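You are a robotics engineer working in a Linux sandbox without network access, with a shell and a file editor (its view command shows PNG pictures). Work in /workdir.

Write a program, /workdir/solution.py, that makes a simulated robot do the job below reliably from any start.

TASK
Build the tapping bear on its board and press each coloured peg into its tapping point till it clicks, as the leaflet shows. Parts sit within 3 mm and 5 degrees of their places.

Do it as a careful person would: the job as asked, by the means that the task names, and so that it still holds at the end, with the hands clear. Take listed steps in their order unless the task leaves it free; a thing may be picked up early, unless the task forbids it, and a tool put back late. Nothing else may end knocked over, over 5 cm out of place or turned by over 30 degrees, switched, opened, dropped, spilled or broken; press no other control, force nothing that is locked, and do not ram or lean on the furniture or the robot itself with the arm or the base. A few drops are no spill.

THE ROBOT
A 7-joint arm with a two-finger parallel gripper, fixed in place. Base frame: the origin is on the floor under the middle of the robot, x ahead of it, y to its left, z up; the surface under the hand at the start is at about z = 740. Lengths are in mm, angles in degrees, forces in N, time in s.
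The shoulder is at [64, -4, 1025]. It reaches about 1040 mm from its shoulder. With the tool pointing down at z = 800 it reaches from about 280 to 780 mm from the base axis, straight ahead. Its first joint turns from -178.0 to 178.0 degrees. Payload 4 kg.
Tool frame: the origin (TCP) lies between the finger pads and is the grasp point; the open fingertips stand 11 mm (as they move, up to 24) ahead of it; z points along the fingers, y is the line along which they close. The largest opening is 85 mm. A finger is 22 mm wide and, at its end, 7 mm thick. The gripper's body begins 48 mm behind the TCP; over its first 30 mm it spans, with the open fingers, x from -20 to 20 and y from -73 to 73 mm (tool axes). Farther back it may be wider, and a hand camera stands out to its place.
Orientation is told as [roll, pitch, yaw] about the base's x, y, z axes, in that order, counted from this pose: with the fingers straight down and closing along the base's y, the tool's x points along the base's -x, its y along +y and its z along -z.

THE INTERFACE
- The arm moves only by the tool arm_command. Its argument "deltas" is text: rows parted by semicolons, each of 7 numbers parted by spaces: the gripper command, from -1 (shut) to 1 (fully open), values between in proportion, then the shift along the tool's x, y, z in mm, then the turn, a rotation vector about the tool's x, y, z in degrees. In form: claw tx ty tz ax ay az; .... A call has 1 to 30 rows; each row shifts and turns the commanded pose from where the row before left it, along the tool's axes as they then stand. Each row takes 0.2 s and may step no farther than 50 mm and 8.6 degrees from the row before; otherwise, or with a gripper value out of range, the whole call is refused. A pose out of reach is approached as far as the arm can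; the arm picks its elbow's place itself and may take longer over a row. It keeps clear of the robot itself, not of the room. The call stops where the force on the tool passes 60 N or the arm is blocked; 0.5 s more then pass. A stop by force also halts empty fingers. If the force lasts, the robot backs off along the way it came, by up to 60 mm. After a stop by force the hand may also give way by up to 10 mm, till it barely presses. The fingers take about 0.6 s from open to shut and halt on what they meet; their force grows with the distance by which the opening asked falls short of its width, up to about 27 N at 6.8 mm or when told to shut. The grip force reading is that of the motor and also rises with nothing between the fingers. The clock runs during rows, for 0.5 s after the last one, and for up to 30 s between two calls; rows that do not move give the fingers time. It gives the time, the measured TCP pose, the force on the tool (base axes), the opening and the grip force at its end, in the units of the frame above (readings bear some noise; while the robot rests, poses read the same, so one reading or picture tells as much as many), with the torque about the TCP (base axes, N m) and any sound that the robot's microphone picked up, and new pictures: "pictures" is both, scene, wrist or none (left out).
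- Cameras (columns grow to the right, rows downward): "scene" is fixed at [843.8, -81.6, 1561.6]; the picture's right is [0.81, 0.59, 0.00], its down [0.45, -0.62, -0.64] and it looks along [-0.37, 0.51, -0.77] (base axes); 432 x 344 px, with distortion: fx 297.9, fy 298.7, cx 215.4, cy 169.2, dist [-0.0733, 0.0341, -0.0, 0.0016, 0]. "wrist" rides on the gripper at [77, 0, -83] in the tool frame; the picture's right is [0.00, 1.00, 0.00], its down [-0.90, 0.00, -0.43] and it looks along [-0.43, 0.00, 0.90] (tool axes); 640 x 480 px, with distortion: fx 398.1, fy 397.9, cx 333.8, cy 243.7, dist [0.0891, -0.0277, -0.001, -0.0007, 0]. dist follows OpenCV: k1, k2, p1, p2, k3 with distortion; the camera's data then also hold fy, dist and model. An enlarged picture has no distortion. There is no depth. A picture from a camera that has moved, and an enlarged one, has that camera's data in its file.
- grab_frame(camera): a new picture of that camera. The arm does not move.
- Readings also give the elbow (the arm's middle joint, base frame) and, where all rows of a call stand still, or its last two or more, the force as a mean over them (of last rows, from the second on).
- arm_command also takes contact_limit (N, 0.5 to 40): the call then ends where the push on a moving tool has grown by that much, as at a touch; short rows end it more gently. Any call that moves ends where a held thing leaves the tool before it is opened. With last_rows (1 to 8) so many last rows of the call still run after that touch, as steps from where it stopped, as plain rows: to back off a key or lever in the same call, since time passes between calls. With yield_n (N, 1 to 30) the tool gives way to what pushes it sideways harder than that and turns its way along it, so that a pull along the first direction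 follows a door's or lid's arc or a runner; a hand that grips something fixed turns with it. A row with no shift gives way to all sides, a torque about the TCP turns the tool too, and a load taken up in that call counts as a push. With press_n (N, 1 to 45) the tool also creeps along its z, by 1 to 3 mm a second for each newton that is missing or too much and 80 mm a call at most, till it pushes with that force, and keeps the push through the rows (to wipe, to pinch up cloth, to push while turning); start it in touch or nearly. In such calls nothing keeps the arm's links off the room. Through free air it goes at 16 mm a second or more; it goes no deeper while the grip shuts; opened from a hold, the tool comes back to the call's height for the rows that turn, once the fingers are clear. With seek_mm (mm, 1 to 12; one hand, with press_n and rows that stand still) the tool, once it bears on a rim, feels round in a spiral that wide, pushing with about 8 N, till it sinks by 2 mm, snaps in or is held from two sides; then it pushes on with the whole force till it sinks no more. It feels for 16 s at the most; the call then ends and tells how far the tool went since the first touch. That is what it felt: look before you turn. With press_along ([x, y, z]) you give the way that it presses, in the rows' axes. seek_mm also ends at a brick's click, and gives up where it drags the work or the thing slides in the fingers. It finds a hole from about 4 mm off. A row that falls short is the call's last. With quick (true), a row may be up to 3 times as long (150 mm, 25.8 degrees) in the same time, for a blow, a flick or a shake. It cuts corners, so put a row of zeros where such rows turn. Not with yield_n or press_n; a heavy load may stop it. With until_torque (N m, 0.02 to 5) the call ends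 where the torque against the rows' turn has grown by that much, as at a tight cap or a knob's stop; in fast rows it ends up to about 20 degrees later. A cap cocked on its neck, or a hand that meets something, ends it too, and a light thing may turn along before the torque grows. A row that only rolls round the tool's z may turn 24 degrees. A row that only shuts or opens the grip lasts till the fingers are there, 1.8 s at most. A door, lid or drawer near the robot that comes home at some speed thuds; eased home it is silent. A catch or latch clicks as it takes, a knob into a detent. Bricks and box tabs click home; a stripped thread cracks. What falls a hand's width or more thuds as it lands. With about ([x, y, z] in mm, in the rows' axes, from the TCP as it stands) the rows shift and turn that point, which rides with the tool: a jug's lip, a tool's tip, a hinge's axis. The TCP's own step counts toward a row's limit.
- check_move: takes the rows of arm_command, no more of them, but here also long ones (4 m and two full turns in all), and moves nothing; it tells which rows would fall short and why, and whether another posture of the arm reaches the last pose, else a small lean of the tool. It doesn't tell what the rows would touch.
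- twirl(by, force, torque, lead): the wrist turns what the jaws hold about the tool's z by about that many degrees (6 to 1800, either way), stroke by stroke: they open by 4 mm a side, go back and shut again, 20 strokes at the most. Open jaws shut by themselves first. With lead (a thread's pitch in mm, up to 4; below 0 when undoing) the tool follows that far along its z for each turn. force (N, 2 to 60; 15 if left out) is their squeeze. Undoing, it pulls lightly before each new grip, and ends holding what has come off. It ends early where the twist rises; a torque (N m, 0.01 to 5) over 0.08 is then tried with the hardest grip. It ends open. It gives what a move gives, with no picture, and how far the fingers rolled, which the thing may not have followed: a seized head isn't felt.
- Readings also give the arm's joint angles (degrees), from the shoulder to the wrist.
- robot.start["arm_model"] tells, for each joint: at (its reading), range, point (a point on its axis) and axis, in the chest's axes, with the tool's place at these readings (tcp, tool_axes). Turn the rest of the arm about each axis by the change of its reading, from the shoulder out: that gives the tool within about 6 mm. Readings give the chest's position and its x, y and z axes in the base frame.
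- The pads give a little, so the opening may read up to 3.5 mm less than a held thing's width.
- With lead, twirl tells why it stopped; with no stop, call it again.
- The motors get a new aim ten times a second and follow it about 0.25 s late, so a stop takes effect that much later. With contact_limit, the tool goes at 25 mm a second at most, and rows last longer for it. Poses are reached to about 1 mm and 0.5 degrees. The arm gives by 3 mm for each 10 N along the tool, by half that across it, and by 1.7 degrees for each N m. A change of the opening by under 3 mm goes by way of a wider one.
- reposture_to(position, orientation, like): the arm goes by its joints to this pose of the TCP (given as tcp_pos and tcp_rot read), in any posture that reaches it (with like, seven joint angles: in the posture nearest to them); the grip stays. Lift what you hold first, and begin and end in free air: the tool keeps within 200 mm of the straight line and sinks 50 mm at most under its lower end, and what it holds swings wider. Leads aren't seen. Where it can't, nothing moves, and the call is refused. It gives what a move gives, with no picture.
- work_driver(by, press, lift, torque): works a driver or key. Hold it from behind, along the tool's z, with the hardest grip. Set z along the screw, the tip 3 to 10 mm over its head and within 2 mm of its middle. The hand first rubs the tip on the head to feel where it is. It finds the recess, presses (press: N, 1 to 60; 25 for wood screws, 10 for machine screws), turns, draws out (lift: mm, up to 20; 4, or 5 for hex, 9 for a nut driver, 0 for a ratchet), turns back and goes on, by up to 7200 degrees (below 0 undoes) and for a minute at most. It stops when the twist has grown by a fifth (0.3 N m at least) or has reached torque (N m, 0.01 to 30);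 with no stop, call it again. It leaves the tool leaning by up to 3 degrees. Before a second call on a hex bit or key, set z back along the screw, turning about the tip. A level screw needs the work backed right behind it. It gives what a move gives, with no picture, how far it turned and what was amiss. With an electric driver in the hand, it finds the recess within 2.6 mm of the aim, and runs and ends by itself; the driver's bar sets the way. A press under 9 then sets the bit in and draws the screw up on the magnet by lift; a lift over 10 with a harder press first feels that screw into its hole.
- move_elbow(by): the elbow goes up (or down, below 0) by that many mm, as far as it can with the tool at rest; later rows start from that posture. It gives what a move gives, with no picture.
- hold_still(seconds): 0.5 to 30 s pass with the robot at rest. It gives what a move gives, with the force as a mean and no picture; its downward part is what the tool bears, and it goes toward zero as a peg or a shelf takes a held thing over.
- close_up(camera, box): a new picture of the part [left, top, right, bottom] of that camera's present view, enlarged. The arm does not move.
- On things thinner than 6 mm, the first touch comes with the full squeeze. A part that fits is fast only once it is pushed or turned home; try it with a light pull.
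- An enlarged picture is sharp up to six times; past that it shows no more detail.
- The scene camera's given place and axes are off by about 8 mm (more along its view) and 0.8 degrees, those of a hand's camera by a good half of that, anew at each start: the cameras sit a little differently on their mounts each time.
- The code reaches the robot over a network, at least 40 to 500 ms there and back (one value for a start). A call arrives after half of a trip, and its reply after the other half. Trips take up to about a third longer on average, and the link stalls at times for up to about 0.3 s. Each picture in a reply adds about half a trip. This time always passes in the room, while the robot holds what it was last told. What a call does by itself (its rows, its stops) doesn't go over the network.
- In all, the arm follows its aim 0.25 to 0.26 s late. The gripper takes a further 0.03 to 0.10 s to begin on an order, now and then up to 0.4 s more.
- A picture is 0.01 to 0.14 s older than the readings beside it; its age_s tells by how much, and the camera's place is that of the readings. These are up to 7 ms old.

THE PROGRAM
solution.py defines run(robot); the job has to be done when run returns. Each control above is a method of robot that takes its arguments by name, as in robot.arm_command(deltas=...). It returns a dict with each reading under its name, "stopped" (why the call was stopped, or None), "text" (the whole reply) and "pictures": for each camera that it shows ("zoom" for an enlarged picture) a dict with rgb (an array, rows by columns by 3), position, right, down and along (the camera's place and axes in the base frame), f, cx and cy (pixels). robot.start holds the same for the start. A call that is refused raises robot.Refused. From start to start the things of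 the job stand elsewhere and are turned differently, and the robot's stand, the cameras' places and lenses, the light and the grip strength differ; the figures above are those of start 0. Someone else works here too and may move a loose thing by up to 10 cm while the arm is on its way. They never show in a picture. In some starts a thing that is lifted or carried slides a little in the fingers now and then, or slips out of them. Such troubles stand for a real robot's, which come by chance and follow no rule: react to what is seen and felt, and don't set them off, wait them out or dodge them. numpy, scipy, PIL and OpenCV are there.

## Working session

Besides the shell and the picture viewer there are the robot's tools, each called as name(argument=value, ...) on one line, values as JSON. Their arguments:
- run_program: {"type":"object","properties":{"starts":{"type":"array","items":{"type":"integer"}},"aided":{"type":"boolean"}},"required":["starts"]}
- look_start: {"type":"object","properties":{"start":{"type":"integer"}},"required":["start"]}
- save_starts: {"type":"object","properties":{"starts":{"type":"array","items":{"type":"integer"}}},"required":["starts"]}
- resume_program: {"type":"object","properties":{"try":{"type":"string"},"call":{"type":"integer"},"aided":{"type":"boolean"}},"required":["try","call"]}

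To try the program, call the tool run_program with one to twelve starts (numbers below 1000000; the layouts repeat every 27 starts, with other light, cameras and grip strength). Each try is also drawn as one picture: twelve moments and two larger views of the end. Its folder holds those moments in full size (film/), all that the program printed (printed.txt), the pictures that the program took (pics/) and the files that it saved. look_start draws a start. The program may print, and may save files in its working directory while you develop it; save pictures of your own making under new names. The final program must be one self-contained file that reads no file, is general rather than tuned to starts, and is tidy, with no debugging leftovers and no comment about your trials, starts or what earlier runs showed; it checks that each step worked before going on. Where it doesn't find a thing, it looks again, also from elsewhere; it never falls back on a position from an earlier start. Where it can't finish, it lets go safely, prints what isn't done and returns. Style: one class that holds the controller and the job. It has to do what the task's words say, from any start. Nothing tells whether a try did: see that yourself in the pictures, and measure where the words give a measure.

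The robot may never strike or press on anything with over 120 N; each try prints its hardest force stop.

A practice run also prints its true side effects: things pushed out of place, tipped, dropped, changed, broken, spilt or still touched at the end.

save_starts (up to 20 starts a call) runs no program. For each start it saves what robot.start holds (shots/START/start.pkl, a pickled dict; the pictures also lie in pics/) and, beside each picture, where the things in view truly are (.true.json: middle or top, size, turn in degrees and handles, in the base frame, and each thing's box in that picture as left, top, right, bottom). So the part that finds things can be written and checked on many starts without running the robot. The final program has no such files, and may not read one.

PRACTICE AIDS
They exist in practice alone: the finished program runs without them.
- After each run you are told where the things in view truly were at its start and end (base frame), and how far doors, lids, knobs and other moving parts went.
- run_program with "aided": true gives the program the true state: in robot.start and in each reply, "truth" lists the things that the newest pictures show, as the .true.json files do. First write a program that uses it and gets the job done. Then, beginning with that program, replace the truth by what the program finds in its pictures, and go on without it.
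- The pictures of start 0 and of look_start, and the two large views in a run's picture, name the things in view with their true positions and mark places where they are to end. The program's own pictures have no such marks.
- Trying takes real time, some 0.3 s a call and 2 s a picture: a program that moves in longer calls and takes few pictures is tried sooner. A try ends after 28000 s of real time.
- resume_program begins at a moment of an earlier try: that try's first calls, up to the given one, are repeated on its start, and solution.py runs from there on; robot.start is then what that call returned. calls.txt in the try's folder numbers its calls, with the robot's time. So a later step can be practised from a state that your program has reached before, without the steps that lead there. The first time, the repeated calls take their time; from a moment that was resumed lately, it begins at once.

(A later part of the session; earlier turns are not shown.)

```bash
cd /workdir && sed -n 975,1330p solution.py
```

```text
PERCHES = [('grey', (0, 7, 18, 30)), ('brown', (30, 20, 40))]


class BearBuilder:
    def __init__(self, robot):
        self.robot = robot
        self.troubles = (RuntimeError, ValueError, cv2.error, robot.Refused)
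        self.clicks = self.fumbles = 0
        self.weight = 0.0
        self.note(robot.start)
        self.mount = inverse(self.tool) @ told_pose(robot.start['pictures']['wrist'])
        self.gains = np.ones(3)
        self.opening = WIDE_OPEN
        self.board = None
        self.built = ()
        self.held = None
        self.loose, self.decoys, self.fixtures, self.overview, self.gone = [], [], [], [], []
        self.wary = self.hindered = self.reviewed = False

    # ---- moving -------------------------------------------------------------------------------

    def note(self, reply):
        self.reply = reply
        self.tool = self.order = frame(*reply['tcp_pos'], *reply['tcp_rot'][::-1]) @ FINGERS_DOWN
        self.force = np.add(reply.get('mean force', reply['force']), [0, 0, self.weight])
        self.width = float(np.clip(reply['grip_width'], 0, WIDE_OPEN))
        self.clicks += any(sound in str(reply.get('heard')) for sound in ('snap', 'click'))

    def send(self, poses, stride=45.0, pictures='none', **options):
        """Runs the tool through the poses, and tells whether it got to the end unhindered.

        Rows count from the pose last ordered, which in free air is drawn a little toward the measured one.
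        """
        rows, last = [], self.order
        for pose in poses:
            step = inverse(last) @ pose
            turn = Rotation.from_matrix(step[:3, :3]).as_rotvec()
            count = int(max(np.linalg.norm(step[:3, 3]) / stride, np.degrees(np.linalg.norm(turn)) / 8.3)) + 1
            rows += [[2 * self.opening / WIDE_OPEN - 1, *step[:3, 3] @ cv2.Rodrigues(turn * k / count)[0] / count,
                      *np.degrees(turn) / count] for k in range(count)]
            last = pose
        while rows:
            deltas = '; '.join(' '.join(f'{value:.3f}' for value in row) for row in rows[:30])
            rows = rows[30:]
            self.note(self.robot.arm_command(deltas=deltas, pictures='none' if rows else pictures, **options))
            if self.held and (self.width < self.held.width - 9 or 'left the' in str(self.reply['stopped'])):
                self.forget_hold()
                raise RuntimeError('it slipped out of the fingers')
            if self.reply['stopped'] or 'out of reach' in self.reply['text']:
                return False
        self.order = nudged(last, step_between(last, self.tool) * (0.3 if np.linalg.norm(self.force) < 1.5 else 0.0))
        return True

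    def move(self, *poses, **options):
        """Goes through the poses in free air, and makes good what the arm is left short of the last one."""
        target = poses[-1]
        for path, tolerance in ((poses, 4.0), ((), 7.0)):
            if not self.send([*path, target, target], **options):
                break
            if np.linalg.norm(self.tool[:3, 3] - target[:3, 3]) < tolerance:
                return
        self.hindered = True
        raise RuntimeError('the arm did not get where it was sent')

    def travel(self, target, **options):
        """Goes to a tool pose, no higher than it takes for the hand and its load to clear everything."""
        path = sweep(self.order, target)
        points = hand_points(round(max(self.width, self.opening)))
        if self.held:
            points = np.vstack([points, *solids_of(self.held.kind, self.held.pose)])
        need = np.maximum(12 - headroom(self.relief(), path, points)[-1], 0)
        if gap(self.tool, target) > 30:
            need = np.maximum(need, TABLE + CRUISE - path[:, 2, 3] - (path[:, 2, :3] @ points.T).min(1))
        need = cv2.dilate(need[None], np.ones((1, 5), np.uint8))[0]
        need = np.minimum(np.maximum.accumulate(need), np.maximum.accumulate(need[::-1])[::-1])
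        path = [raised(pose, lift) for pose, lift in zip(path, need)]
        start = [path[0]] * 2 if need[0] > 1 else []
        end = [path[-1]] * 2 if need[-1] > 1 else []
        self.move(*start, *(path[1:-1] if self.held else path[2:-1:2]), *end, target, **options)

    def lower(self, target, force):
        """Goes slowly to a pose just below, till a touch of that force; it tells how much of the way is left."""
        arrived = self.send([target] * 3, stride=5.0, contact_limit=force)
        left = self.tool[2, 3] - target[2, 3]
        if not arrived:
            self.order = raised(target, left)
        return left

    def press(self, seat, force):
        """Sinks the tool step by step, till a click or that force; it tells how far it then is over its seat.

        The arm bows outward under load, so each step is steered back to the seat, and gives way to side forces.
        """
        clicks, outward = self.clicks, unit((seat[:3, 3] - SHOULDER) * [1, 1, 0])
        for _ in range(16):
            if self.clicks > clicks or self.force[2] > force or self.tool[2, 3] < seat[2, 3] - 5:
                break
            load = np.clip(self.force[2] / 3, 0, 1)
            step = 0.6 * load * step_between(self.tool, seat) + np.r_[self.force / 4 - 0.8 * load * outward, 0, 0, 0]
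            step[2] = -3.0
            self.send([nudged(self.order, step)] * 3)
        return self.tool[2, 3] - seat[2, 3]

    def ease(self):
        """Takes the push off whatever the tool bears on."""
        for _ in range(3):
            if self.force[2] > 3:
                self.send([self.tool] * 3)

    def spread(self, opening):
        self.opening = float(min(opening, WIDE_OPEN))
        self.send([self.order] * 2)

    def rise(self, height, stride=12.0, **options):
        return self.send([raised(self.order, max(height, 0.0))] * 2, stride, **options)

    def unwind(self):
        """Brings the arm, at a safe height, into its elbow-up posture."""
        offset = self.tool[:3, 3] - SHOULDER
        azimuth = float(heading(offset))
        self.rise(TABLE + 330 - self.tool[2, 3], 25.0)
        for radius in (np.clip(np.linalg.norm(offset[:2]), 450, 550), 500):
            spot = apply(frame(*SHOULDER[:2], TABLE + 340, azimuth), [radius, 0, 0]).tolist()
            with suppress(self.robot.Refused):
                self.note(self.robot.reposture_to(position=spot, orientation=[0, 0, wrap(azimuth + 180)],
                                                  like=[azimuth, 20, 0, 80, 0, 80, 0]))
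                break
        self.hindered = False

    # ---- looking ------------------------------------------------------------------------------

    def relief(self, without=()):
        clouds = [cloud for thing in self.loose if not any(thing is other for other in without)
                  for cloud in solids_of(thing.kind, thing.pose)]
        return relief_of(self.fixtures + solids_of(self.built, self.board) + clouds, self.board[:3, 3])

    def view(self):
        """The newest picture of the hand camera, less what the fingers cover in it."""
        view = view_of(self.reply['pictures']['wrist'], self.tool, self.mount, self.gains)
        cover(view, view.free, [apply(self.tool, corners(box)) for box in finger_boxes(self.width)], 0, 4)
        return view

    def past_load(self, view):
        """The view, less what the held thing covers in it."""
        load = solids_of(self.held.kind, self.tool @ self.held.pose) if self.held else []
        return altered(view, free=cover(view, view.free.copy(), load, 0, 5))

    def mark_known(self, view):
        """Marks the wood and the painted rings in a view, lest they be taken for pegs."""
        parts = [(thing.kind, thing.pose) for thing in self.loose if thing.kind not in POINTS]
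        parts += [(STEPS[step][0], self.place_of(step)) for step in self.built if step < len(PLACES)]
        for kind, pose in parts:
            cover(view, view.wood, solids_of(kind, pose), 1, 2)
            for radius, mark in ((10.5, RING), (3.0, HOLE)):
                cover(view, view.rings, [moved(pose, oval(x, y, radius), z) for part, (x, y, z) in POINTS.values()
                                         if part == kind], mark)
        for step in self.built:
            if step >= len(PLACES):
                cover(view, view.rings, [apply(self.place_of(step), CAP)], RING, 3)

    def look_from(self, eye, twist=0.0, pitch=25.0, spot=None):
        """Takes a picture, of the spot if one is given, with the camera as near to the eye as the arm can bring it."""
        tools, costs = [], []
        for back, spin, tip in product(range(0, 201, 40), range(-120, 121, 20), range(5, 46, 5)):
            tool = frame(*eye, heading(eye - SHOULDER)) @ frame(-back, 0, -back / 4, 180 + spin, tip) @ FINGERS_DOWN
            tools.append(tool @ frame(*-CAMERA))
            costs.append(back / 6 + abs(spin - twist) / 30 + abs(tip - pitch) / 10)
        tools = np.array(tools)
        costs = costs + strain(tools)
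        if spot is not None:
            right, down, ahead, _ = (np.linalg.inv(tools @ self.mount) @ np.r_[spot, 1.0]).T
            right, down = (offset / np.maximum(ahead, 1.0) for offset in (right, down))
            costs += 40 * (np.maximum(np.abs(right) - 0.42, 0) + np.maximum(np.abs(down + 0.05) - 0.25, 0))
        order = np.argsort(costs)[:300]
        order = order[np.isfinite(costs[order]) & (headroom(self.relief(), tools[order], hand_points(85))[-1] > 10)]
        if not len(order):
            return []
        self.travel(tools[order[0]], pictures='wrist')
        return [self.past_load(self.view())]

    def look_round(self, spot, height, span):
        """Two pictures of a spot, from either side of it along the table."""
        if not self.held:
            self.opening = WIDE_OPEN
        eyes = [np.r_[spot[:2], TABLE + height] + side * span * self.board[:3, 0] for side in (-1, 1)]
        eyes.sort(key=lambda eye: np.linalg.norm(eye - self.tool[:3, 3]))
        views = [view for eye in eyes for view in self.look_from(eye, spot=spot)]
        if not views:
            raise RuntimeError('the camera cannot be brought there')
        return views

    def spot_board(self, view, radius, freedom):
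        fits = [fit([view], self.built, pose, freedom, reaches=(14, 9, 6, 4, 2))
                for pose in spot_parts(view, self.built, radius=radius)]
        return max(fits, key=lambda found: found.support * min(found.share, 0.6))

    def fit_board(self, views, pose, freedom):
        """The board, fitted by what the mounted parts leave of it, for they have some play."""
        parts = [cloud for step in self.built for cloud in solids_of(STEPS[step][0], pose @ STEPS[step][1])]
        views = [altered(view, free=cover(view, view.free.copy(), parts, 0, 3 * zoom(view, pose[:3, 3])))
                 for view in views]
        return fit(views, (), pose, freedom, reaches=(4, 2, 1.2))

    def find_board(self):
        """Finds the board where the scene camera shows it, or else by sweeping the hand camera over the table."""
        picture = self.robot.grab_frame(camera='scene')['pictures']['scene']
        self.board = self.spot_board(view_of(picture, told_pose(picture), np.eye(4), 1.0), 1300, FLAT).pose
        spots = [self.board[:2, 3]] + [apply(frame(yaw=yaw), [550, 0, 0])[:2] for yaw in (45, 15, -15, -45, 75)]
        for spot in spots:
            for view in self.look_from(np.r_[spot, TABLE + 400]):
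                found = self.spot_board(view, 450, ANYHOW)
                if found.support > 0.6:
                    self.board = frame(*found.pose[:2, 3], TABLE, heading(found.pose[:, 0]))
                    self.gains = self.gains * white_balance(view, found.pose)
                    return
        raise RuntimeError('the board is nowhere to be seen')

    def calibrate(self):
        """Measures where the hand camera really sits, from several views of the board."""
        views = []
        for x, y, height, twist, pitch in ((0, -130, 270, 0, 45), (-90, -60, 240, 100, 15), (-110, 10, 300, 0, 25),
                                           (0, 50, 260, 0, 10), (110, 10, 300, 0, 25), (90, -60, 240, -100, 15)):
            views += self.look_from(apply(self.board, [x, y, height]), twist, pitch)
        self.mount, self.board = fit_mount(views, self.board, self.mount)

    def identify(self, views, kinds):
        """Brings the list of loose things up to date, for these kinds, with what the views show."""
        wanted = [STEPS[step][0] for step in self.open_steps()] + ['block']
        if self.held:
            wanted.remove(self.held.kind)
        seated = [self.place_of(step) for step in self.built if step < len(PLACES)]
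        for pegs in (False, True):
            group = [kind for kind in dict.fromkeys(wanted) if kind in kinds and (kind in POINTS) == pegs]
            sightings = [altered(thing, merit=min(thing.merit, 0.75)) for thing in self.loose if thing.kind in group
                         and not any(in_sight(view, thing.pose[:3, 3], 20 if pegs else 45) for view in views)]
            self.loose = [thing for thing in self.loose if thing.kind not in group]
            if pegs and group:
                for view in views:
                    self.mark_known(view)
                floors = self.relief(without=[thing for thing in self.loose if thing.kind in POINTS])
                sightings += [found for kind in group
                              for found in find_pegs(views, kind, floors, self.board, self.wary)]
            else:
                sightings += [found for kind, search in product(group, PERCHES if self.wary else [('grey', (0,))])
                              for found in find_parts(views, kind, *search)
                              if all(np.linalg.norm(found.pose[:3, 3] - pose[:3, 3]) > 12 for pose in seated)]
            for found in sorted(sightings, key=lambda found: -found.merit):
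                rivals = self.loose + [decoy for decoy in self.decoys if decoy.kind == found.kind]
                if (sum(thing.kind == found.kind for thing in self.loose) < wanted.count(found.kind)
                        and all(gap(found.pose, thing.pose) > 12 for thing in rivals)):
                    self.loose.append(found)

    def survey(self, shift=0.0):
        """Looks over the whole work area for the loose things and for what stands in the way."""
        if not self.held:
            self.opening = WIDE_OPEN
        spots = [(x + shift, -140) for x in range(400, -401, -200)] + [(x - shift, 90) for x in range(-400, 401, 200)]
        self.overview = [view for x, y in spots for view in self.look_from(apply(self.board, [x, y, 380]))]
        self.fixtures = self.fixtures or find_leaflet(self.overview, self.board) + find_boxes(self.overview)
        self.gone = []
        self.identify(self.overview, ALL_KINDS)

    def nearest(self, kind, pose):
        return min((thing for thing in self.loose if thing.kind == kind),
                   key=lambda thing: gap(thing.pose, pose), default=None)

    def inspect(self, thing, lenient):
        """Looks closely at where a thing is thought to be, and gives what of its kind is plainly there or nearby."""
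        kind, views = thing.kind, []
        for span in (70, 25):
            views += self.look_round(thing.pose[:3, 3], 200 if kind in POINTS else 260, span)
            self.loose = [other for other in self.loose if other is not thing]
            self.identify(views, ALL_KINDS if self.wary else [kind])
            found = self.nearest(kind, thing.pose)
            if found and found.merit > 0.7 and sum(in_sight(view, found.pose[:3, 3], 14) for view in views) > 1:
                break
        plain = found and (found.merit > 0.6 or lenient and found.support > 0.75)
        return found if plain and gap(found.pose, thing.pose) < 160 else None

    def locate(self, step):
        """Finds the step's thing: where it was last known or, failing that, anywhere in the work area.

        A clean outline makes up for a faint colour in the last search, and always for the white peg.
        """
        kind, place = STEPS[step][0], self.place_of(step)
        for search in range(3):
            self.decoys = []
            if search:
                self.wary = True
                self.survey(70.0 * (search - 1))
            thing = self.nearest(kind, place)
            for _ in range(3):
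                if not thing:
                    break
                found = self.inspect(thing, lenient=search == 2 or kind == 'white')
                if found and gap(found.pose, thing.pose) < 30:
                    return found
                if search and not found:
                    self.decoys.append(thing)
                    self.identify(self.overview, [kind])
                    found = self.nearest(kind, place)
                thing = found
        raise RuntimeError(f'the {kind} is not to be seen')

    def in_place(self, step, views):
        """Whether the views show the step's thing in its place."""
        kind, place = STEPS[step][0], self.place_of(step)
        if kind in POINTS:
            return stands_at(views, kind, place)
        found = fit(views, kind, place, ANYHOW)
        off = inverse(place) @ found.pose
        return (found.support > 0.5 and np.linalg.norm(off[:2, 3]) < 4 and abs(off[2, 3]) < 5
                and turn_between(place, found.pose) < 5)

    def review(self):
        """Looks the board over from both sides, and reopens every step whose thing is not in its place."""
        views = self.look_round(self.board[:3, 3], 330, 130)
        found = max((self.spot_board(view, 450, FLAT) for view in views), key=lambda found: found.support)
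        found = self.fit_board(views, found.pose, FLAT)
        if found.support > 0.5 and (gap(found.pose, self.board) > 2 or turn_between(found.pose, self.board) > 1):
            self.board = found.pose
        for step in self.built:
            spot = self.place_of(step)[:3, 3]
            if not self.in_place(step, views) and not self.in_place(step, self.look_round(spot, 250, 120)):
                self.built = tuple(other for other in self.built if other != step)
                self.loose.append(loose_thing(STEPS[step][0], self.place_of(step)))
                self.wary = True
        self.reviewed = True

    # ---- planning -----------------------------------------------------------------------------

    def open_steps(self):
        return [step for step in range(len(STEPS)) if step not in self.built]

    def place_of(self, step):
        return self.board @ STEPS[step][1]

    def free_spots(self, thing, relief):
        """Poses in which this thing, or else the held one, could be set down on the table, and what each costs."""
        kind, pose = (thing.kind, thing.pose) if thing else (self.held.kind, self.tool @ self.held.pose)
        gone = self.gone + (solids_of(kind, pose) if thing else [])
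        spots = [self.board @ frame(x, y) for x, y in product(range(-360, 421, 30), range(-120, 181, 30))]
        if kind in POINTS:
            outline = np.vstack([oval(0, 0, radius) for radius in (1, 10, 20, 30, 40)])
            rests = [frame(z=PEG_FOOT, yaw=yaw) for yaw in range(0, 360, 15)]
            rests += [frame(z=PEG_RADIUS, yaw=yaw, pitch=90) @ frame(yaw=spin)
                      for yaw, spin in product(range(0, 360, 30), (0, 180))]
        else:
            outline = np.vstack([cloud[cloud[:, 2] == 0, :2] * share for cloud in model_of(kind).solids
                                 for share in (1, 0.7, 0.4)])
            spots = [spot @ frame(yaw=yaw) for spot in spots for yaw in range(0, 360, 30)]
            rests = [np.eye(4)]
        spots, points = np.array(spots), moved(np.eye(4), outline, 1.0)
        room = headroom(relief, spots, points)
        spots, tight = spots[room[2] > 0], room[3][room[2] > 0] < 0
        costs = (4.0 + 3.0 * tight + 200 * clutter(self.overview, spots, points[::3], gone)
```

```bash
cd /workdir && sed -n 1330,1640p solution.py
```

```text
        costs = (4.0 + 3.0 * tight + 200 * clutter(self.overview, spots, points[::3], gone)
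                 + [gap(spot, pose) / 150 + abs(gap(spot, frame(*SHOULDER)) - 560) / 60 for spot in spots])
        order = np.argsort(costs)[:8 if kind in POINTS else 250]
        return (spots[order, None] @ np.array(rests)).reshape(-1, 4, 4), np.repeat(costs[order], len(rests))

    def plan(self, step, thing=None, aside=False):
        """Chooses a grip (unless the thing is held) and a goal: the step's place, or a better start for it."""
        kind, place = STEPS[step][0], self.place_of(step)
        relief, known = self.relief(without=[thing]), {}
        goals = np.array([place @ frame(yaw=yaw) for yaw in range(0, 360, 15 if kind in POINTS else 360)])

        def tolls(grips, poses):
            keys = [(id(poses), grip is self.held, *np.round(grip.pose[:3].ravel(), 2)) for grip in grips]
            for grip, key in zip(grips, keys):
                if key not in known:
                    tools = poses @ inverse(grip.pose)
                    known[key] = (toll(relief, tools, grip.width + SLACK, grip is self.held)
                                  + np.abs(tools - self.tool)[:, :3, 0].sum(1) / 5)
            return np.array([known[key] for key in keys])

        def prospects(spots, detours):
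            """For each spot, what it costs to bring the thing from there to its place, by up to three more grips."""
            later = grips_of(kind, place) + (grips_of(kind, place @ frame(pitch=90)) if kind in POINTS else [])
            putting, holding = tolls(later, spots), tolls(later, goals).min(1, keepdims=True)
            taking = putting + [np.where(np.abs(lean(spots) - grip.lean) < 45, grip.cost, np.inf) for grip in later]
            marks = np.round(spots[:, :3, 2 * (kind in POINTS):].reshape(len(spots), -1), 2)
            alike = np.unique(marks, axis=0, return_inverse=True)[1].ravel()
            for _ in range(3):
                resting = np.full(len(spots), 200.0)
                np.minimum.at(resting, alike, (taking + holding).min(0))
                holding = np.minimum(holding, (putting + detours + resting[alike]).min(1, keepdims=True))
            return resting[alike]

        grips = ways_to_take(thing, relief) if thing else [self.held]
        if not grips:
            return None
        picks = np.array([[grip.cost] for grip in grips]) * bool(thing)
        costs, poses = picks + tolls(grips, goals) + (np.inf if aside else 0.0), goals
        if costs.min() > 18:
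            spots, detours = self.free_spots(thing, relief)
            costs = np.hstack([costs, picks + tolls(grips, spots) + detours + prospects(spots, detours)])
            poses = np.vstack([goals, spots])
        if costs.min() == np.inf:
            return None
        row, column = np.unravel_index(costs.argmin(), costs.shape)
        return SimpleNamespace(grip=grips[row], goal=poses[column], final=column < len(goals), cost=costs.min())

    # ---- handling -----------------------------------------------------------------------------

    def pick(self, thing, grip):
        """Hovers over the thing, makes sure that it is still there, takes it and lifts it."""
        kind = thing.kind
        self.opening = grip.opening
        self.travel(raised(grip.tool, HOVER), pictures='wrist')
        view = self.view()
        if kind in POINTS:
            self.mark_known(view)
        found = refind(view, thing)
        if found.support < 0.45:
            raise RuntimeError(f'the {kind} is no longer where it was')
        tool = found.pose @ inverse(thing.pose) @ grip.tool
        if self.lower(raised(tool, 8), 4.0) > 3 or self.lower(tool, 4.0) > 2.5:
            raise RuntimeError(f'the fingers met something beside the {kind}')
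        pose = inverse(self.tool) @ tool @ grip.pose
        pose[1, 3] = grip.pose[1, 3]
        self.spread(0)
        if abs(self.width - grip.width + 1) > 4:
            self.spread(grip.opening)
            raise RuntimeError(f'the fingers missed the {kind}')
        self.loose = [other for other in self.loose if other is not thing]
        self.gone += solids_of(kind, thing.pose)
        self.held = altered(grip, pose=pose)
        self.move(raised(self.order, 25), stride=12.0, pictures='wrist')
        self.check_hold()

    def draw_out(self, thing):
        """Bears lightly on a thing that cannot be taken as it lies, and draws it away from what hems it in."""
        way = way_to_draw(thing, self.relief(without=[thing]), heading(self.board[:, 1]))
        if not way:
            raise RuntimeError('there is no way to take it')
        start, end = way
        self.opening = 0.0
        self.travel(raised(start, 20))
        self.lower(raised(start, 5), 3.0)
        self.press(start, 1.0)
        self.send([end @ inverse(start) @ self.order] * 2, stride=2.5, press_n=3.0)
        self.order = self.tool
        self.move(raised(self.order, HOVER), stride=10.0)

    def check_hold(self):
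        """Weighs the held thing, measures in the newest picture how it sits in the fingers, and gives that picture."""
        view = self.view()
        self.weight = float(np.clip(self.weight - self.force[2], 0, 3))
        self.held.pose = fit_held(view, self.held.kind, self.held.pose)
        return view

    def forget_hold(self):
        self.loose.append(loose_thing(self.held.kind, self.tool @ self.held.pose))
        self.held, self.weight = None, 0.0

    def release(self, **options):
        self.ease()
        self.forget_hold()
        self.spread(self.width + SLACK - 1)
        self.move(raised(self.order, HOVER), stride=10.0, **options)

    def carry(self, goal, height):
        """Brings the held thing over a goal; if it has slid on the way, the hand makes up for it."""
        for _ in range(3):
            self.travel(raised(goal, height) @ inverse(self.held.pose), pictures='wrist')
            view = self.check_hold()
            off = step_between(raised(goal, height), self.tool @ self.held.pose)
            if toll(self.relief(), goal[None] @ inverse(self.held.pose), self.held.width + SLACK, True)[0] == np.inf:
                break
            if np.linalg.norm(off[:3]) < 6 and np.linalg.norm(off[3:]) < 4:
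                return view
        raise RuntimeError(f'the {self.held.kind} has shifted in the fingers')

    def put_down(self, goal):
        self.carry(goal, 20)
        rest = goal @ inverse(self.held.pose)
        self.lower(raised(rest, 4), 3.0)
        self.press(rest, 1.5)
        self.release()

    def set_aside(self):
        """Sets the held thing down on a free spot: in a pose that it can rest in, or else just as it is held."""
        kind, pose = self.held.kind, self.held.pose
        plan = self.plan(next(step for step in self.open_steps() if STEPS[step][0] == kind), aside=True)
        if plan:
            return self.put_down(plan.goal)
        spots, costs = self.free_spots(None, self.relief())
        height = TABLE + np.vstack([hand_points(round(self.width)), *solids_of(kind, pose)])[:, 2].max()
        tools = np.array([frame(*spot[:2, 3], height, heading((spot @ inverse(pose))[:, 1]) - 90) @ FINGERS_DOWN
                          for spot in spots])
        tool = tools[(costs + strain(tools)).argmin()]
        self.travel(raised(tool, 30))
        self.lower(raised(tool, -10), 3.0)
        return self.release()

    def aim(self, goal, height):
        """Hovers over the held thing's place; gives the tool pose that seats it, from one picture of both."""
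        view = self.past_load(self.carry(goal, height))
        found = self.fit_board([view], self.board, np.array([1.0, 1.0, 0.3, 0, 0, 0.05]))
        place = self.board
        if self.held.kind in POINTS:
            kind = POINTS[self.held.kind][0]
            place = self.board @ dict(PLACES)[kind]
            part = fit([view], kind, place, np.array([1.0, 1.0, 0.3, 0, 0, 0.3]), reaches=(4, 2, 1.5, 1.2))
            found = part if part.share else altered(found, pose=found.pose @ dict(PLACES)[kind])
        if found.support < 0.4 and found.share > 0:
            self.review()
            raise RuntimeError('its place is not where it was')
        return found.pose @ inverse(place) @ goal @ inverse(self.held.pose)

    def fit_in(self, goal, depth, push):
        """Lets the held thing down into its place; where it stays on a rim, it is lifted and aimed anew."""
        for offset in (0.0, 0.0, 2.2, -2.2):
            seat = self.aim(goal, depth + 17)
            seat = frame(*offset * unit(np.cross(seat[:3, 1], [0, 0, 1]))) @ seat
            self.lower(raised(seat, depth + 2), 4.0)
            if push(seat):
                return
            self.ease()
            self.rise(depth + 5, 6.0)
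        self.set_aside()
        self.review()
        raise RuntimeError('it does not go into its place')

    def mount_part(self, step, goal):
        """Lowers the held part on to its dowels, and sees that it lies flat in its place."""
        self.fit_in(goal, KNOB_TOP - BOARD_TOP, lambda seat: self.press(seat, 3.0) < 2 or self.press(seat, 9.0) < 3)
        self.release(pictures='wrist')
        if not self.in_place(step, [self.view()]):
            self.review()
            raise RuntimeError('it does not lie in its place')
        self.finish(step)

    def insert_peg(self, step, goal):
        """Sets the held peg in its tapping point and presses till it clicks.

        If it goes down twice without a click, it is let go and pressed from above.
        """
        clicks, depths = self.clicks, []

        def push(seat):
            depths.append(self.press(seat, 20.0))
            return self.clicks > clicks or sum(depth < 2 for depth in depths) > 1

        self.fit_in(goal, PEG_FOOT - CAP_HALF, push)
        self.release()
        if self.clicks == clicks and not self.press_home(step):
            raise RuntimeError('it did not click')
        self.finish(step)

    def press_home(self, step):
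        """Presses with the shut fingertips on a peg that stands in its tapping point; tells whether it is home."""
        clicks, top = self.clicks, raised(self.place_of(step), CAP_HALF)
        tools = np.array([grip_at(top @ frame(yaw=yaw), pitch, 11 * np.sin(np.radians(pitch)), 0.0, 0.15 * pitch)
                          for yaw, pitch in product(range(0, 360, 15), (0, 8, 16, 24))])
        others = self.relief(without=[thing for thing in self.loose if thing.kind == STEPS[step][0]])
        tool = tools[(toll(others, tools, 0.0) + 30 * (1 + tools[:, 2, 2])).argmin()]
        self.opening = 0.0
        self.travel(raised(tool, 25))
        self.lower(raised(tool, 12), 4.0)
        left = self.press(tool, 2.0)
        if -2 < left < 7.5:
            left = self.press(tool, 20.0)
        self.ease()
        self.move(raised(self.order, HOVER))
        return self.clicks > clicks or abs(left) < 2

    def finish(self, step):
        place = self.place_of(step)
        self.loose = [thing for thing in self.loose if thing.kind != STEPS[step][0] or gap(thing.pose, place) > 50]
        self.built += (step,)
        self.wary = self.reviewed = False

    # ---- the job ------------------------------------------------------------------------------

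    def advance(self, step):
        """One attempt at a step: its thing is fetched, and goes to its place or to a better start."""
        kind, place = STEPS[step][0], self.place_of(step)
        if self.held and self.held.kind != kind:
            self.set_aside()
        if not self.held:
            if (any(thing.kind == kind and gap(thing.pose, place) < 30 for thing in self.loose)
                    and self.in_place(step, self.look_round(place[:3, 3], 250, 120))
                    and (kind not in POINTS or self.press_home(step))):
                return self.finish(step)
            thing = self.locate(step)
            plan = self.fumbles < 3 and self.plan(step, thing)
            if not plan:
                self.fumbles = 0
                return self.draw_out(thing)
            self.fumbles += 1
            self.pick(thing, plan.grip)
            self.fumbles = 0
        plan = self.plan(step)
        if not plan:
            return self.set_aside()
        if not plan.final:
            return self.put_down(plan.goal)
        return self.insert_peg(step, plan.goal) if kind in POINTS else self.mount_part(step, plan.goal)

    def prepare(self):
        self.unwind()
        self.find_board()
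        self.calibrate()
        self.survey()

    def due(self):
        """The name and the action of what comes next, or None once the finished bear has been looked over."""
        if not self.overview:
            return 'first look', self.prepare
        if self.open_steps():
            step = self.open_steps()[0]
            return NAMES[step], partial(self.advance, step)
        return None if self.reviewed else ('last look', self.review)

    def back_off(self):
        """Lifts the hand clear after trouble; if the arm itself was hindered, it is brought into its posture."""
        self.wary = True
        with suppress(*self.troubles):
            self.ease()
            self.rise(min(TABLE + 110 - self.tool[2, 3], HOVER))
            if self.hindered:
                self.unwind()

    def attempt(self, name, action):
        try:
            action()
        except self.troubles as trouble:
            print(f'{name}: {trouble}')
            self.back_off()

    def build(self):
        """Works at whatever is due, till all is done or one thing has taken too long."""
        spent = Counter()
        for name, action in iter(self.due, None):
            if spent[name] > PATIENCE:
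                break
            began = self.reply['time']
            self.attempt(name, action)
            spent[name] += max(self.reply['time'] - began, 40.0)

    def leave(self):
        """Lets go safely, takes the hand away and says how the job stands."""
        for _ in range(5):
            if self.held:
                self.attempt('letting go', self.set_aside)
        with suppress(*self.troubles):
            self.rise(TABLE + 250 - self.tool[2, 3], 25.0)
        undone = [NAMES[step] for step in self.open_steps()]
        print('Not done: ' + ', '.join(undone) if undone else 'The bear is built and all its pegs are home.')


def run(robot):
    builder = BearBuilder(robot)
    try:
        builder.build()
    finally:
        builder.leave()
```

run_program(starts=[243,244,245,246,247,248,249,250,251])

```text
start 243: the program ran to its end; ended at 608 s after 295 calls; force stops 0; side effects: none; picture: runs/031_start243/film.png
truly, at the start (base frame, mm): bear board middle [476.0, 464.0, 754.0], turned -41.0 degrees; bear body middle [788.0, 384.0, 754.0], turned -30.0 degrees; bear head middle [343.0, 730.0, 754.0], turned 158.0 degrees; bear arm middle [608.0, 299.0, 748.0], turned -26.0 degrees; bear arm middle [291.0, 578.0, 748.0], turned 138.0 degrees; bear leg middle [228.0, 519.0, 748.0], turned -128.0 degrees; bear leg middle [157.0, 625.0, 748.0], turned 91.0 degrees; red peg middle [650.0, 147.0, 755.0], turned -94.0 degrees; orange peg middle [641.0, 104.0, 755.0], turned -52.0 degrees; yellow peg middle [696.0, 257.0, 755.0], turned 5.0 degrees; green peg middle [491.0, 200.0, 755.0], turned 43.0 degrees; blue peg middle [665.0, 227.0, 755.0], turned -42.0 degrees; purple peg middle [514.0, 174.0, 755.0], turned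 163.0 degrees; pink peg middle [635.0, 63.0, 755.0], turned -44.0 degrees; white peg middle [705.0, 148.0, 755.0], turned 161.0 degrees
truly, at the end (base frame, mm): bear board middle [476.0, 463.0, 754.0], turned -41.0 degrees; bear body middle [439.0, 421.0, 768.0], turned -41.0 degrees; bear head middle [525.0, 519.0, 768.0], turned -41.0 degrees; bear arm middle [525.0, 380.0, 762.0], turned -66.0 degrees; bear arm middle [387.0, 502.0, 762.0], turned 164.0 degrees; bear leg middle [460.0, 324.0, 762.0], turned -76.0 degrees; bear leg middle [339.0, 429.0, 762.0], turned 174.0 degrees; red peg middle [552.0, 551.0, 775.0], turned -90.0 degrees; orange peg middle [547.0, 519.0, 775.0], turned -33.0 degrees; yellow peg middle [564.0, 482.0, 775.0], turned 54.0 degrees; green peg middle [479.0, 531.0, 775.0], turned 17.0 degrees; blue peg middle [506.0, 498.0, 787.0], turned -10.0 degrees; purple peg middle [487.0, 476.0, 775.0], turned -162.0 degrees; pink peg middle [452.0, 467.0, 775.0], turned 5.0 degrees; white peg middle [473.0, 396.0, 775.0], turned 134.0 degrees; leaflet middle [645.0, 775.0, 873.0], turned -35.0 degrees
The bear is built and all its pegs are home.

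start 244: the program ran to its end; ended at 656 s after 293 calls; force stops 0; side effects: none; picture: runs/031_start244/film.png
truly, at the start (base frame, mm): bear board middle [447.0, 421.0, 754.0], turned -44.0 degrees; bear body middle [670.0, 316.0, 754.0], turned -41.0 degrees; bear head middle [348.0, 695.0, 754.0], turned -41.0 degrees; bear arm middle [565.0, 259.0, 748.0], turned -42.0 degrees; bear arm middle [263.0, 539.0, 748.0], turned -41.0 degrees; bear leg middle [214.0, 483.0, 748.0], turned 158.0 degrees; bear leg middle [156.0, 583.0, 748.0], turned 177.0 degrees; red peg middle [673.0, 94.0, 755.0], turned 91.0 degrees; orange peg middle [716.0, 171.0, 755.0], turned 105.0 degrees; yellow peg middle [572.0, 69.0, 755.0], turned 155.0 degrees; green peg middle [723.0, 247.0, 755.0], turned -7.0 degrees; blue peg middle [603.0, 88.0, 755.0], turned -42.0 degrees; purple peg middle [508.0, 111.0, 755.0], turned -164.0 degrees; pink peg middle [623.0, 209.0, 755.0], turned 118.0 degrees; white peg middle [646.0, 175.0, 755.0], turned 29.0 degrees
truly, at the end (base frame, mm): bear board middle [447.0, 421.0, 754.0], turned -44.0 degrees; bear body middle [408.0, 380.0, 768.0], turned -44.0 degrees; bear head middle [499.0, 475.0, 768.0], turned -44.0 degrees; bear arm middle [492.0, 336.0, 762.0], turned -69.0 degrees; bear arm middle [360.0, 463.0, 762.0], turned 161.0 degrees; bear leg middle [424.0, 283.0, 762.0], turned -79.0 degrees; bear leg middle [310.0, 393.0, 762.0], turned 171.0 degrees; red peg middle [528.0, 505.0, 775.0], turned 123.0 degrees; orange peg middle [521.0, 473.0, 775.0], turned 136.0 degrees; yellow peg middle [536.0, 435.0, 775.0], turned -159.0 degrees; green peg middle [454.0, 489.0, 776.0], turned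 99.0 degrees; blue peg middle [480.0, 455.0, 788.0], turned -12.0 degrees; purple peg middle [459.0, 433.0, 775.0], turned -133.0 degrees; pink peg middle [424.0, 425.0, 775.0], turned 180.0 degrees; leaflet middle [672.0, 683.0, 873.0], turned -39.0 degrees; peg block middle [534.0, 173.0, 748.0], turned -45.0 degrees
The bear is built and all its pegs are home.

start 245: the program ran to its end; ended at 778 s after 308 calls; force stops 0; side effects: none; picture: runs/031_start245/film.png
truly, at the start (base frame, mm): bear board middle [516.0, 431.0, 754.0], turned -45.0 degrees; bear body middle [797.0, 281.0, 754.0], turned -64.0 degrees; bear head middle [419.0, 691.0, 754.0], turned -59.0 degrees; bear arm middle [687.0, 213.0, 748.0], turned -58.0 degrees; bear arm middle [321.0, 608.0, 748.0], turned 147.0 degrees; bear leg middle [289.0, 463.0, 748.0], turned 50.0 degrees; bear leg middle [201.0, 598.0, 748.0], turned 56.0 degrees; red peg middle [662.0, 306.0, 755.0], turned 173.0 degrees; orange peg middle [725.0, 81.0, 755.0], turned 145.0 degrees; yellow peg middle [732.0, 153.0, 755.0], turned 119.0 degrees; green peg middle [498.0, 173.0, 755.0], turned -120.0 degrees; blue peg middle [547.0, 167.0, 755.0], turned 0.0 degrees; purple peg middle [571.0, 103.0, 755.0], turned 118.0 degrees; pink peg middle [527.0, 215.0, 755.0], turned 49.0 degrees; white peg middle [441.0, 233.0, 755.0], turned -14.0 degrees; peg block middle [605.0, 173.0, 748.0], turned -45.0 degrees
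truly, at the end (base frame, mm): bear board middle [516.0, 431.0, 754.0], turned -45.0 degrees; bear body middle [476.0, 391.0, 768.0], turned -45.0 degrees; bear head middle [569.0, 484.0, 768.0], turned -45.0 degrees; bear arm middle [560.0, 345.0, 762.0], turned -70.0 degrees; bear arm middle [430.0, 475.0, 762.0], turned 160.0 degrees; bear leg middle [491.0, 293.0, 762.0], turned -80.0 degrees; bear leg middle [378.0, 406.0, 762.0], turned 170.0 degrees; red peg middle [599.0, 514.0, 775.0], turned -173.0 degrees; orange peg middle [592.0, 482.0, 775.0], turned -169.0 degrees; yellow peg middle [606.0, 444.0, 775.0], turned 33.0 degrees; green peg middle [525.0, 498.0, 775.0], turned -164.0 degrees; blue peg middle [550.0, 464.0, 788.0], turned 31.0 degrees; purple peg middle [529.0, 443.0, 776.0], turned 148.0 degrees; pink peg middle [493.0, 436.0, 775.0], turned 65.0 degrees; white peg middle [509.0, 365.0, 776.0], turned -59.0 degrees; leaflet middle [770.0, 666.0, 873.0], turned -41.0 degrees
yellow peg: it slipped out of the fingers
The bear is built and all its pegs are home.

start 246: the program ran to its end; ended at 691 s after 307 calls; force stops 0; side effects: none; picture: runs/031_start246/film.png
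truly, at the start (base frame, mm): bear board middle [452.0, 458.0, 754.0], turned -41.0 degrees; bear body middle [679.0, 346.0, 754.0], turned -141.0 degrees; bear head middle [341.0, 708.0, 754.0], turned -46.0 degrees; bear arm middle [608.0, 236.0, 748.0], turned -74.0 degrees; bear arm middle [283.0, 585.0, 748.0], turned 96.0 degrees; bear leg middle [213.0, 508.0, 748.0], turned -124.0 degrees; bear leg middle [120.0, 571.0, 748.0], turned 86.0 degrees; red peg middle [412.0, 218.0, 755.0], turned 164.0 degrees; orange peg middle [497.0, 109.0, 755.0], turned 99.0 degrees; yellow peg middle [582.0, 37.0, 755.0], turned -97.0 degrees; green peg middle [757.0, 181.0, 755.0], turned 126.0 degrees; blue peg middle [650.0, 136.0, 755.0], turned 146.0 degrees; purple peg middle [570.0, 329.0, 755.0], turned -146.0 degrees; pink peg middle [621.0, 49.0, 755.0], turned 119.0 degrees; white peg middle [536.0, 77.0, 755.0], turned 130.0 degrees; peg block middle [534.0, 173.0, 748.0], turned -45.0 degrees
truly, at the end (base frame, mm): bear board middle [451.0, 458.0, 754.0], turned -41.0 degrees; bear body middle [414.0, 415.0, 768.0], turned -41.0 degrees; bear head middle [500.0, 514.0, 768.0], turned -41.0 degrees; bear arm middle [501.0, 375.0, 762.0], turned -66.0 degrees; bear arm middle [362.0, 496.0, 762.0], turned 164.0 degrees; bear leg middle [436.0, 319.0, 762.0], turned -76.0 degrees; bear leg middle [315.0, 424.0, 762.0], turned 174.0 degrees; red peg middle [528.0, 546.0, 775.0], turned 93.0 degrees; orange peg middle [522.0, 513.0, 775.0], turned 73.0 degrees; yellow peg middle [539.0, 476.0, 775.0], turned -34.0 degrees; green peg middle [455.0, 526.0, 775.0], turned -125.0 degrees; blue peg middle [482.0, 493.0, 787.0], turned -178.0 degrees; purple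 peg middle [462.0, 471.0, 775.0], turned -127.0 degrees; pink peg middle [428.0, 461.0, 776.0], turned 167.0 degrees; white peg middle [449.0, 391.0, 775.0], turned 104.0 degrees; leaflet middle [689.0, 692.0, 873.0], turned -47.0 degrees
head: it slipped out of the fingers
right arm: it slipped out of the fingers
The bear is built and all its pegs are home.

start 247: the program ran to its end; ended at 594 s after 279 calls; force stops 0; side effects: none; picture: runs/031_start247/film.png
truly, at the start (base frame, mm): bear board middle [641.0, 289.0, 754.0], turned -91.0 degrees; bear body middle [767.0, 63.0, 754.0], turned 179.0 degrees; bear head middle [720.0, 555.0, 754.0], turned -94.0 degrees; bear arm middle [730.0, -57.0, 748.0], turned 25.0 degrees; bear arm middle [540.0, 663.0, 748.0], turned -81.0 degrees; bear leg middle [598.0, 540.0, 748.0], turned 82.0 degrees; bear leg middle [495.0, 529.0, 748.0], turned 51.0 degrees; red peg middle [646.0, 46.0, 755.0], turned 10.0 degrees; orange peg middle [499.0, -126.0, 755.0], turned 83.0 degrees; yellow peg middle [536.0, -57.0, 755.0], turned -176.0 degrees; green peg middle [434.0, 181.0, 755.0], turned -154.0 degrees; blue peg middle [602.0, 54.0, 755.0], turned -146.0 degrees; purple peg middle [450.0, 369.0, 755.0], turned -173.0 degrees; pink peg middle [640.0, -43.0, 755.0], turned 72.0 degrees; white peg middle [604.0, 121.0, 755.0], turned -169.0 degrees; peg block middle [500.0, 45.0, 748.0], turned -90.0 degrees
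truly, at the end (base frame, mm): bear board middle [641.0, 289.0, 754.0], turned -91.0 degrees; bear body middle [584.0, 289.0, 768.0], turned -91.0 degrees; bear head middle [715.0, 289.0, 768.0], turned -91.0 degrees; bear arm middle [610.0, 198.0, 762.0], turned -115.0 degrees; bear arm middle [612.0, 382.0, 762.0], turned 114.0 degrees; bear leg middle [526.0, 370.0, 762.0], turned 124.0 degrees; bear leg middle [525.0, 211.0, 762.0], turned -125.0 degrees; red peg middle [758.0, 288.0, 775.0], turned 55.0 degrees; orange peg middle [730.0, 271.0, 776.0], turned 172.0 degrees; yellow peg middle [712.0, 235.0, 775.0], turned 168.0 degrees; green peg middle [696.0, 331.0, 775.0], turned 174.0 degrees; blue peg middle [688.0, 289.0, 788.0], turned -133.0 degrees; purple peg middle [658.0, 289.0, 775.0], turned 141.0 degrees; pink peg middle [628.0, 309.0, 775.0], turned 87.0 degrees; white peg middle [588.0, 247.0, 775.0], turned -96.0 degrees; leaflet middle [952.0, 391.0, 873.0], turned -86.0 degrees
The bear is built and all its pegs are home.

start 248: the program ran to its end; ended at 698 s after 291 calls; force stops 0; side effects: none; picture: runs/031_start248/film.png
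truly, at the start (base frame, mm): bear board middle [481.0, 325.0, 754.0], turned -45.0 degrees; bear body middle [691.0, 210.0, 754.0], turned 121.0 degrees; bear head middle [361.0, 568.0, 754.0], turned -43.0 degrees; bear arm middle [722.0, 13.0, 748.0], turned 50.0 degrees; bear arm middle [314.0, 444.0, 748.0], turned 132.0 degrees; bear leg middle [247.0, 384.0, 748.0], turned -135.0 degrees; bear leg middle [169.0, 442.0, 748.0], turned -12.0 degrees; red peg middle [669.0, 83.0, 755.0], turned 170.0 degrees; orange peg middle [818.0, 173.0, 755.0], turned 20.0 degrees; yellow peg middle [669.0, -38.0, 755.0], turned -153.0 degrees; green peg middle [343.0, 196.0, 755.0], turned 29.0 degrees; blue peg middle [460.0, 84.0, 755.0], turned 59.0 degrees; purple peg middle [564.0, 168.0, 755.0], turned -31.0 degrees; pink peg middle [804.0, 330.0, 755.0], turned 169.0 degrees; white peg middle [626.0, 119.0, 755.0], turned -149.0 degrees; peg block middle [569.0, 67.0, 748.0], turned -45.0 degrees
truly, at the end (base frame, mm): bear board middle [481.0, 325.0, 754.0], turned -45.0 degrees; bear body middle [440.0, 285.0, 768.0], turned -45.0 degrees; bear head middle [533.0, 378.0, 768.0], turned -45.0 degrees; bear arm middle [395.0, 369.0, 762.0], turned 160.0 degrees; bear arm middle [525.0, 239.0, 762.0], turned -70.0 degrees; bear leg middle [456.0, 187.0, 762.0], turned -80.0 degrees; bear leg middle [343.0, 300.0, 762.0], turned 170.0 degrees; red peg middle [563.0, 407.0, 776.0], turned -176.0 degrees; orange peg middle [555.0, 376.0, 775.0], turned 65.0 degrees; yellow peg middle [570.0, 338.0, 775.0], turned -168.0 degrees; green peg middle [489.0, 393.0, 775.0], turned -61.0 degrees; blue peg middle [514.0, 358.0, 787.0], turned 74.0 degrees; purple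 peg middle [493.0, 337.0, 775.0], turned -1.0 degrees; pink peg middle [457.0, 330.0, 775.0], turned -116.0 degrees; white peg middle [474.0, 258.0, 775.0], turned 180.0 degrees; peg block middle [569.0, 67.0, 748.0], turned -45.0 degrees
left arm: the arm is no longer where it was
The bear is built and all its pegs are home.

start 249: the program ran to its end; ended at 638 s after 288 calls; force stops 0; side effects: none; picture: runs/031_start249/film.png
truly, at the start (base frame, mm): bear board middle [516.0, 361.0, 754.0], turned -45.0 degrees; bear body middle [771.0, 244.0, 754.0], turned 114.0 degrees; bear head middle [442.0, 728.0, 754.0], turned -41.0 degrees; bear arm middle [663.0, 147.0, 748.0], turned -42.0 degrees; bear arm middle [343.0, 588.0, 748.0], turned 61.0 degrees; bear leg middle [254.0, 442.0, 748.0], turned -154.0 degrees; bear leg middle [218.0, 571.0, 748.0], turned -48.0 degrees; red peg middle [711.0, 447.0, 755.0], turned 51.0 degrees; orange peg middle [673.0, 17.0, 755.0], turned 11.0 degrees; yellow peg middle [595.0, 41.0, 755.0], turned -146.0 degrees; green peg middle [629.0, 242.0, 755.0], turned 3.0 degrees; blue peg middle [560.0, 72.0, 755.0], turned 51.0 degrees; purple peg middle [429.0, 172.0, 755.0], turned -66.0 degrees; pink peg middle [613.0, 202.0, 755.0], turned -36.0 degrees; white peg middle [540.0, 151.0, 755.0], turned 60.0 degrees; peg block middle [605.0, 103.0, 748.0], turned -45.0 degrees
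truly, at the end (base frame, mm): bear board middle [516.0, 361.0, 754.0], turned -45.0 degrees; bear body middle [476.0, 320.0, 768.0], turned -45.0 degrees; bear head middle [569.0, 413.0, 768.0], turned -45.0 degrees; bear arm middle [560.0, 275.0, 762.0], turned -70.0 degrees; bear arm middle [430.0, 405.0, 762.0], turned 160.0 degrees; bear leg middle [492.0, 223.0, 762.0], turned -78.0 degrees; bear leg middle [378.0, 336.0, 762.0], turned 169.0 degrees; red peg middle [599.0, 443.0, 775.0], turned 35.0 degrees; orange peg middle [591.0, 411.0, 775.0], turned 41.0 degrees; yellow peg middle [605.0, 373.0, 775.0], turned -87.0 degrees; green peg middle [524.0, 428.0, 775.0], turned 93.0 degrees; blue peg middle [549.0, 394.0, 787.0], turned 66.0 degrees; purple peg middle [528.0, 373.0, 776.0], turned -51.0 degrees; pink peg middle [493.0, 365.0, 775.0], turned -6.0 degrees; white peg middle [509.0, 294.0, 776.0], turned 30.0 degrees; peg block middle [605.0, 103.0, 748.0], turned -45.0 degrees
The bear is built and all its pegs are home.

start 250: the program ran to its end; ended at 709 s after 281 calls; force stops 0; side effects: none; picture: runs/031_start250/film.png
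truly, at the start (base frame, mm): bear board middle [445.0, 431.0, 754.0], turned -45.0 degrees; bear body middle [737.0, 358.0, 754.0], turned -45.0 degrees; bear head middle [330.0, 683.0, 754.0], turned -50.0 degrees; bear arm middle [672.0, 188.0, 748.0], turned -137.0 degrees; bear arm middle [217.0, 625.0, 748.0], turned 133.0 degrees; bear leg middle [180.0, 508.0, 748.0], turned 43.0 degrees; bear leg middle [122.0, 608.0, 748.0], turned -32.0 degrees; red peg middle [607.0, 293.0, 755.0], turned 155.0 degrees; orange peg middle [702.0, 261.0, 755.0], turned 67.0 degrees; yellow peg middle [599.0, 61.0, 755.0], turned 146.0 degrees; green peg middle [504.0, 260.0, 755.0], turned 48.0 degrees; blue peg middle [557.0, 53.0, 755.0], turned -175.0 degrees; purple peg middle [709.0, 144.0, 755.0], turned 64.0 degrees; pink peg middle [590.0, 241.0, 755.0], turned -158.0 degrees; white peg middle [637.0, 248.0, 755.0], turned -89.0 degrees; peg block middle [534.0, 173.0, 748.0], turned -45.0 degrees
truly, at the end (base frame, mm): bear board middle [445.0, 431.0, 754.0], turned -45.0 degrees; bear body middle [405.0, 391.0, 768.0], turned -45.0 degrees; bear head middle [499.0, 484.0, 768.0], turned -45.0 degrees; bear arm middle [489.0, 345.0, 762.0], turned -70.0 degrees; bear arm middle [359.0, 475.0, 762.0], turned 160.0 degrees; bear leg middle [420.0, 294.0, 762.0], turned -80.0 degrees; bear leg middle [307.0, 406.0, 762.0], turned 170.0 degrees; red peg middle [528.0, 514.0, 775.0], turned 170.0 degrees; orange peg middle [521.0, 482.0, 775.0], turned 95.0 degrees; yellow peg middle [535.0, 444.0, 775.0], turned -152.0 degrees; green peg middle [454.0, 498.0, 775.0], turned 139.0 degrees; blue peg middle [479.0, 464.0, 787.0], turned -130.0 degrees; purple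 peg middle [458.0, 443.0, 775.0], turned 169.0 degrees; pink peg middle [422.0, 436.0, 775.0], turned -143.0 degrees; white peg middle [438.0, 364.0, 775.0], turned -135.0 degrees; peg block middle [534.0, 173.0, 748.0], turned -45.0 degrees
The bear is built and all its pegs are home.

start 251: the program ran to its end; ended at 859 s after 326 calls; force stops 0; side effects: none; picture: runs/031_start251/film.png
truly, at the start (base frame, mm): bear board middle [410.0, 467.0, 754.0], turned -45.0 degrees; bear body middle [595.0, 327.0, 754.0], turned 43.0 degrees; bear head middle [309.0, 735.0, 754.0], turned -46.0 degrees; bear arm middle [698.0, 229.0, 748.0], turned -33.0 degrees; bear arm middle [181.0, 668.0, 748.0], turned -65.0 degrees; bear leg middle [228.0, 573.0, 748.0], turned -141.0 degrees; bear leg middle [117.0, 587.0, 748.0], turned 137.0 degrees; red peg middle [576.0, 231.0, 755.0], turned 153.0 degrees; orange peg middle [340.0, 274.0, 755.0], turned 159.0 degrees; yellow peg middle [749.0, 498.0, 755.0], turned -108.0 degrees; green peg middle [623.0, 86.0, 755.0], turned 55.0 degrees; blue peg middle [625.0, 143.0, 755.0], turned 162.0 degrees; purple peg middle [164.0, 535.0, 755.0], turned 38.0 degrees; pink peg middle [582.0, 134.0, 755.0], turned 124.0 degrees; white peg middle [614.0, 211.0, 755.0], turned -12.0 degrees; peg block middle [499.0, 209.0, 748.0], turned -45.0 degrees
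truly, at the end (base frame, mm): bear board middle [410.0, 467.0, 754.0], turned -45.0 degrees; bear body middle [370.0, 426.0, 768.0], turned -45.0 degrees; bear head middle [463.0, 519.0, 768.0], turned -45.0 degrees; bear arm middle [454.0, 381.0, 762.0], turned -70.0 degrees; bear arm middle [324.0, 510.0, 762.0], turned 160.0 degrees; bear leg middle [385.0, 329.0, 762.0], turned -79.0 degrees; bear leg middle [272.0, 442.0, 762.0], turned 170.0 degrees; red peg middle [492.0, 549.0, 775.0], turned -177.0 degrees; orange peg middle [485.0, 517.0, 775.0], turned 159.0 degrees; yellow peg middle [499.0, 479.0, 776.0], turned -78.0 degrees; green peg middle [418.0, 534.0, 775.0], turned 177.0 degrees; blue peg middle [443.0, 499.0, 787.0], turned -164.0 degrees; purple peg middle [422.0, 478.0, 776.0], turned 9.0 degrees; pink peg middle [387.0, 471.0, 775.0], turned 154.0 degrees; white peg middle [403.0, 400.0, 775.0], turned -42.0 degrees; leaflet middle [641.0, 737.0, 873.0], turned -53.0 degrees
green peg: it slipped out of the fingers
blue peg: it slipped out of the fingers
The bear is built and all its pegs are home.
```

```bash
cd /workdir && ls runs/031_start244 runs/031_start244/film && ls runs/031_start244/pics | tail -8 && tail -30 runs/031_start244/calls.txt | cut -c1-220
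```

```text
runs/031_start244:
calls.txt
film
film.png
pics
printed.txt
solution.py

runs/031_start244/film:
00_0s.png
01_21s.png
02_49s.png
03_104s.png
04_133s.png
05_170s.png
06_227s.png
07_284s.png
08_352s.png
09_448s.png
10_554s.png
11_656s.png
321_wrist.json
321_wrist.png
322_wrist.json
322_wrist.png
333_wrist.json
333_wrist.png
334_wrist.json
334_wrist.png
264 595.1 s arm_command
265 596.3 s arm_command
266 597.6 s arm_command
267 598.9 s arm_command
268 600.1 s arm_command
269 601.4 s arm_command
270 603.4 s arm_command
271 606.1 s arm_command
272 608.5 s arm_command
273 612.7 s arm_command
274 614.3 s arm_command
275 622.2 s arm_command
276 625.2 s arm_command
277 626.6 s arm_command
278 627.9 s arm_command
279 629.5 s arm_command
280 634.0 s arm_command
281 636.0 s arm_command
282 637.3 s arm_command
283 638.5 s arm_command
284 639.8 s arm_command
285 641.0 s arm_command
286 642.3 s arm_command
287 643.5 s arm_command
288 644.8 s arm_command
289 646.0 s arm_command
290 648.0 s arm_command
291 650.9 s arm_command
292 653.5 s arm_command
293 655.7 s arm_command
```

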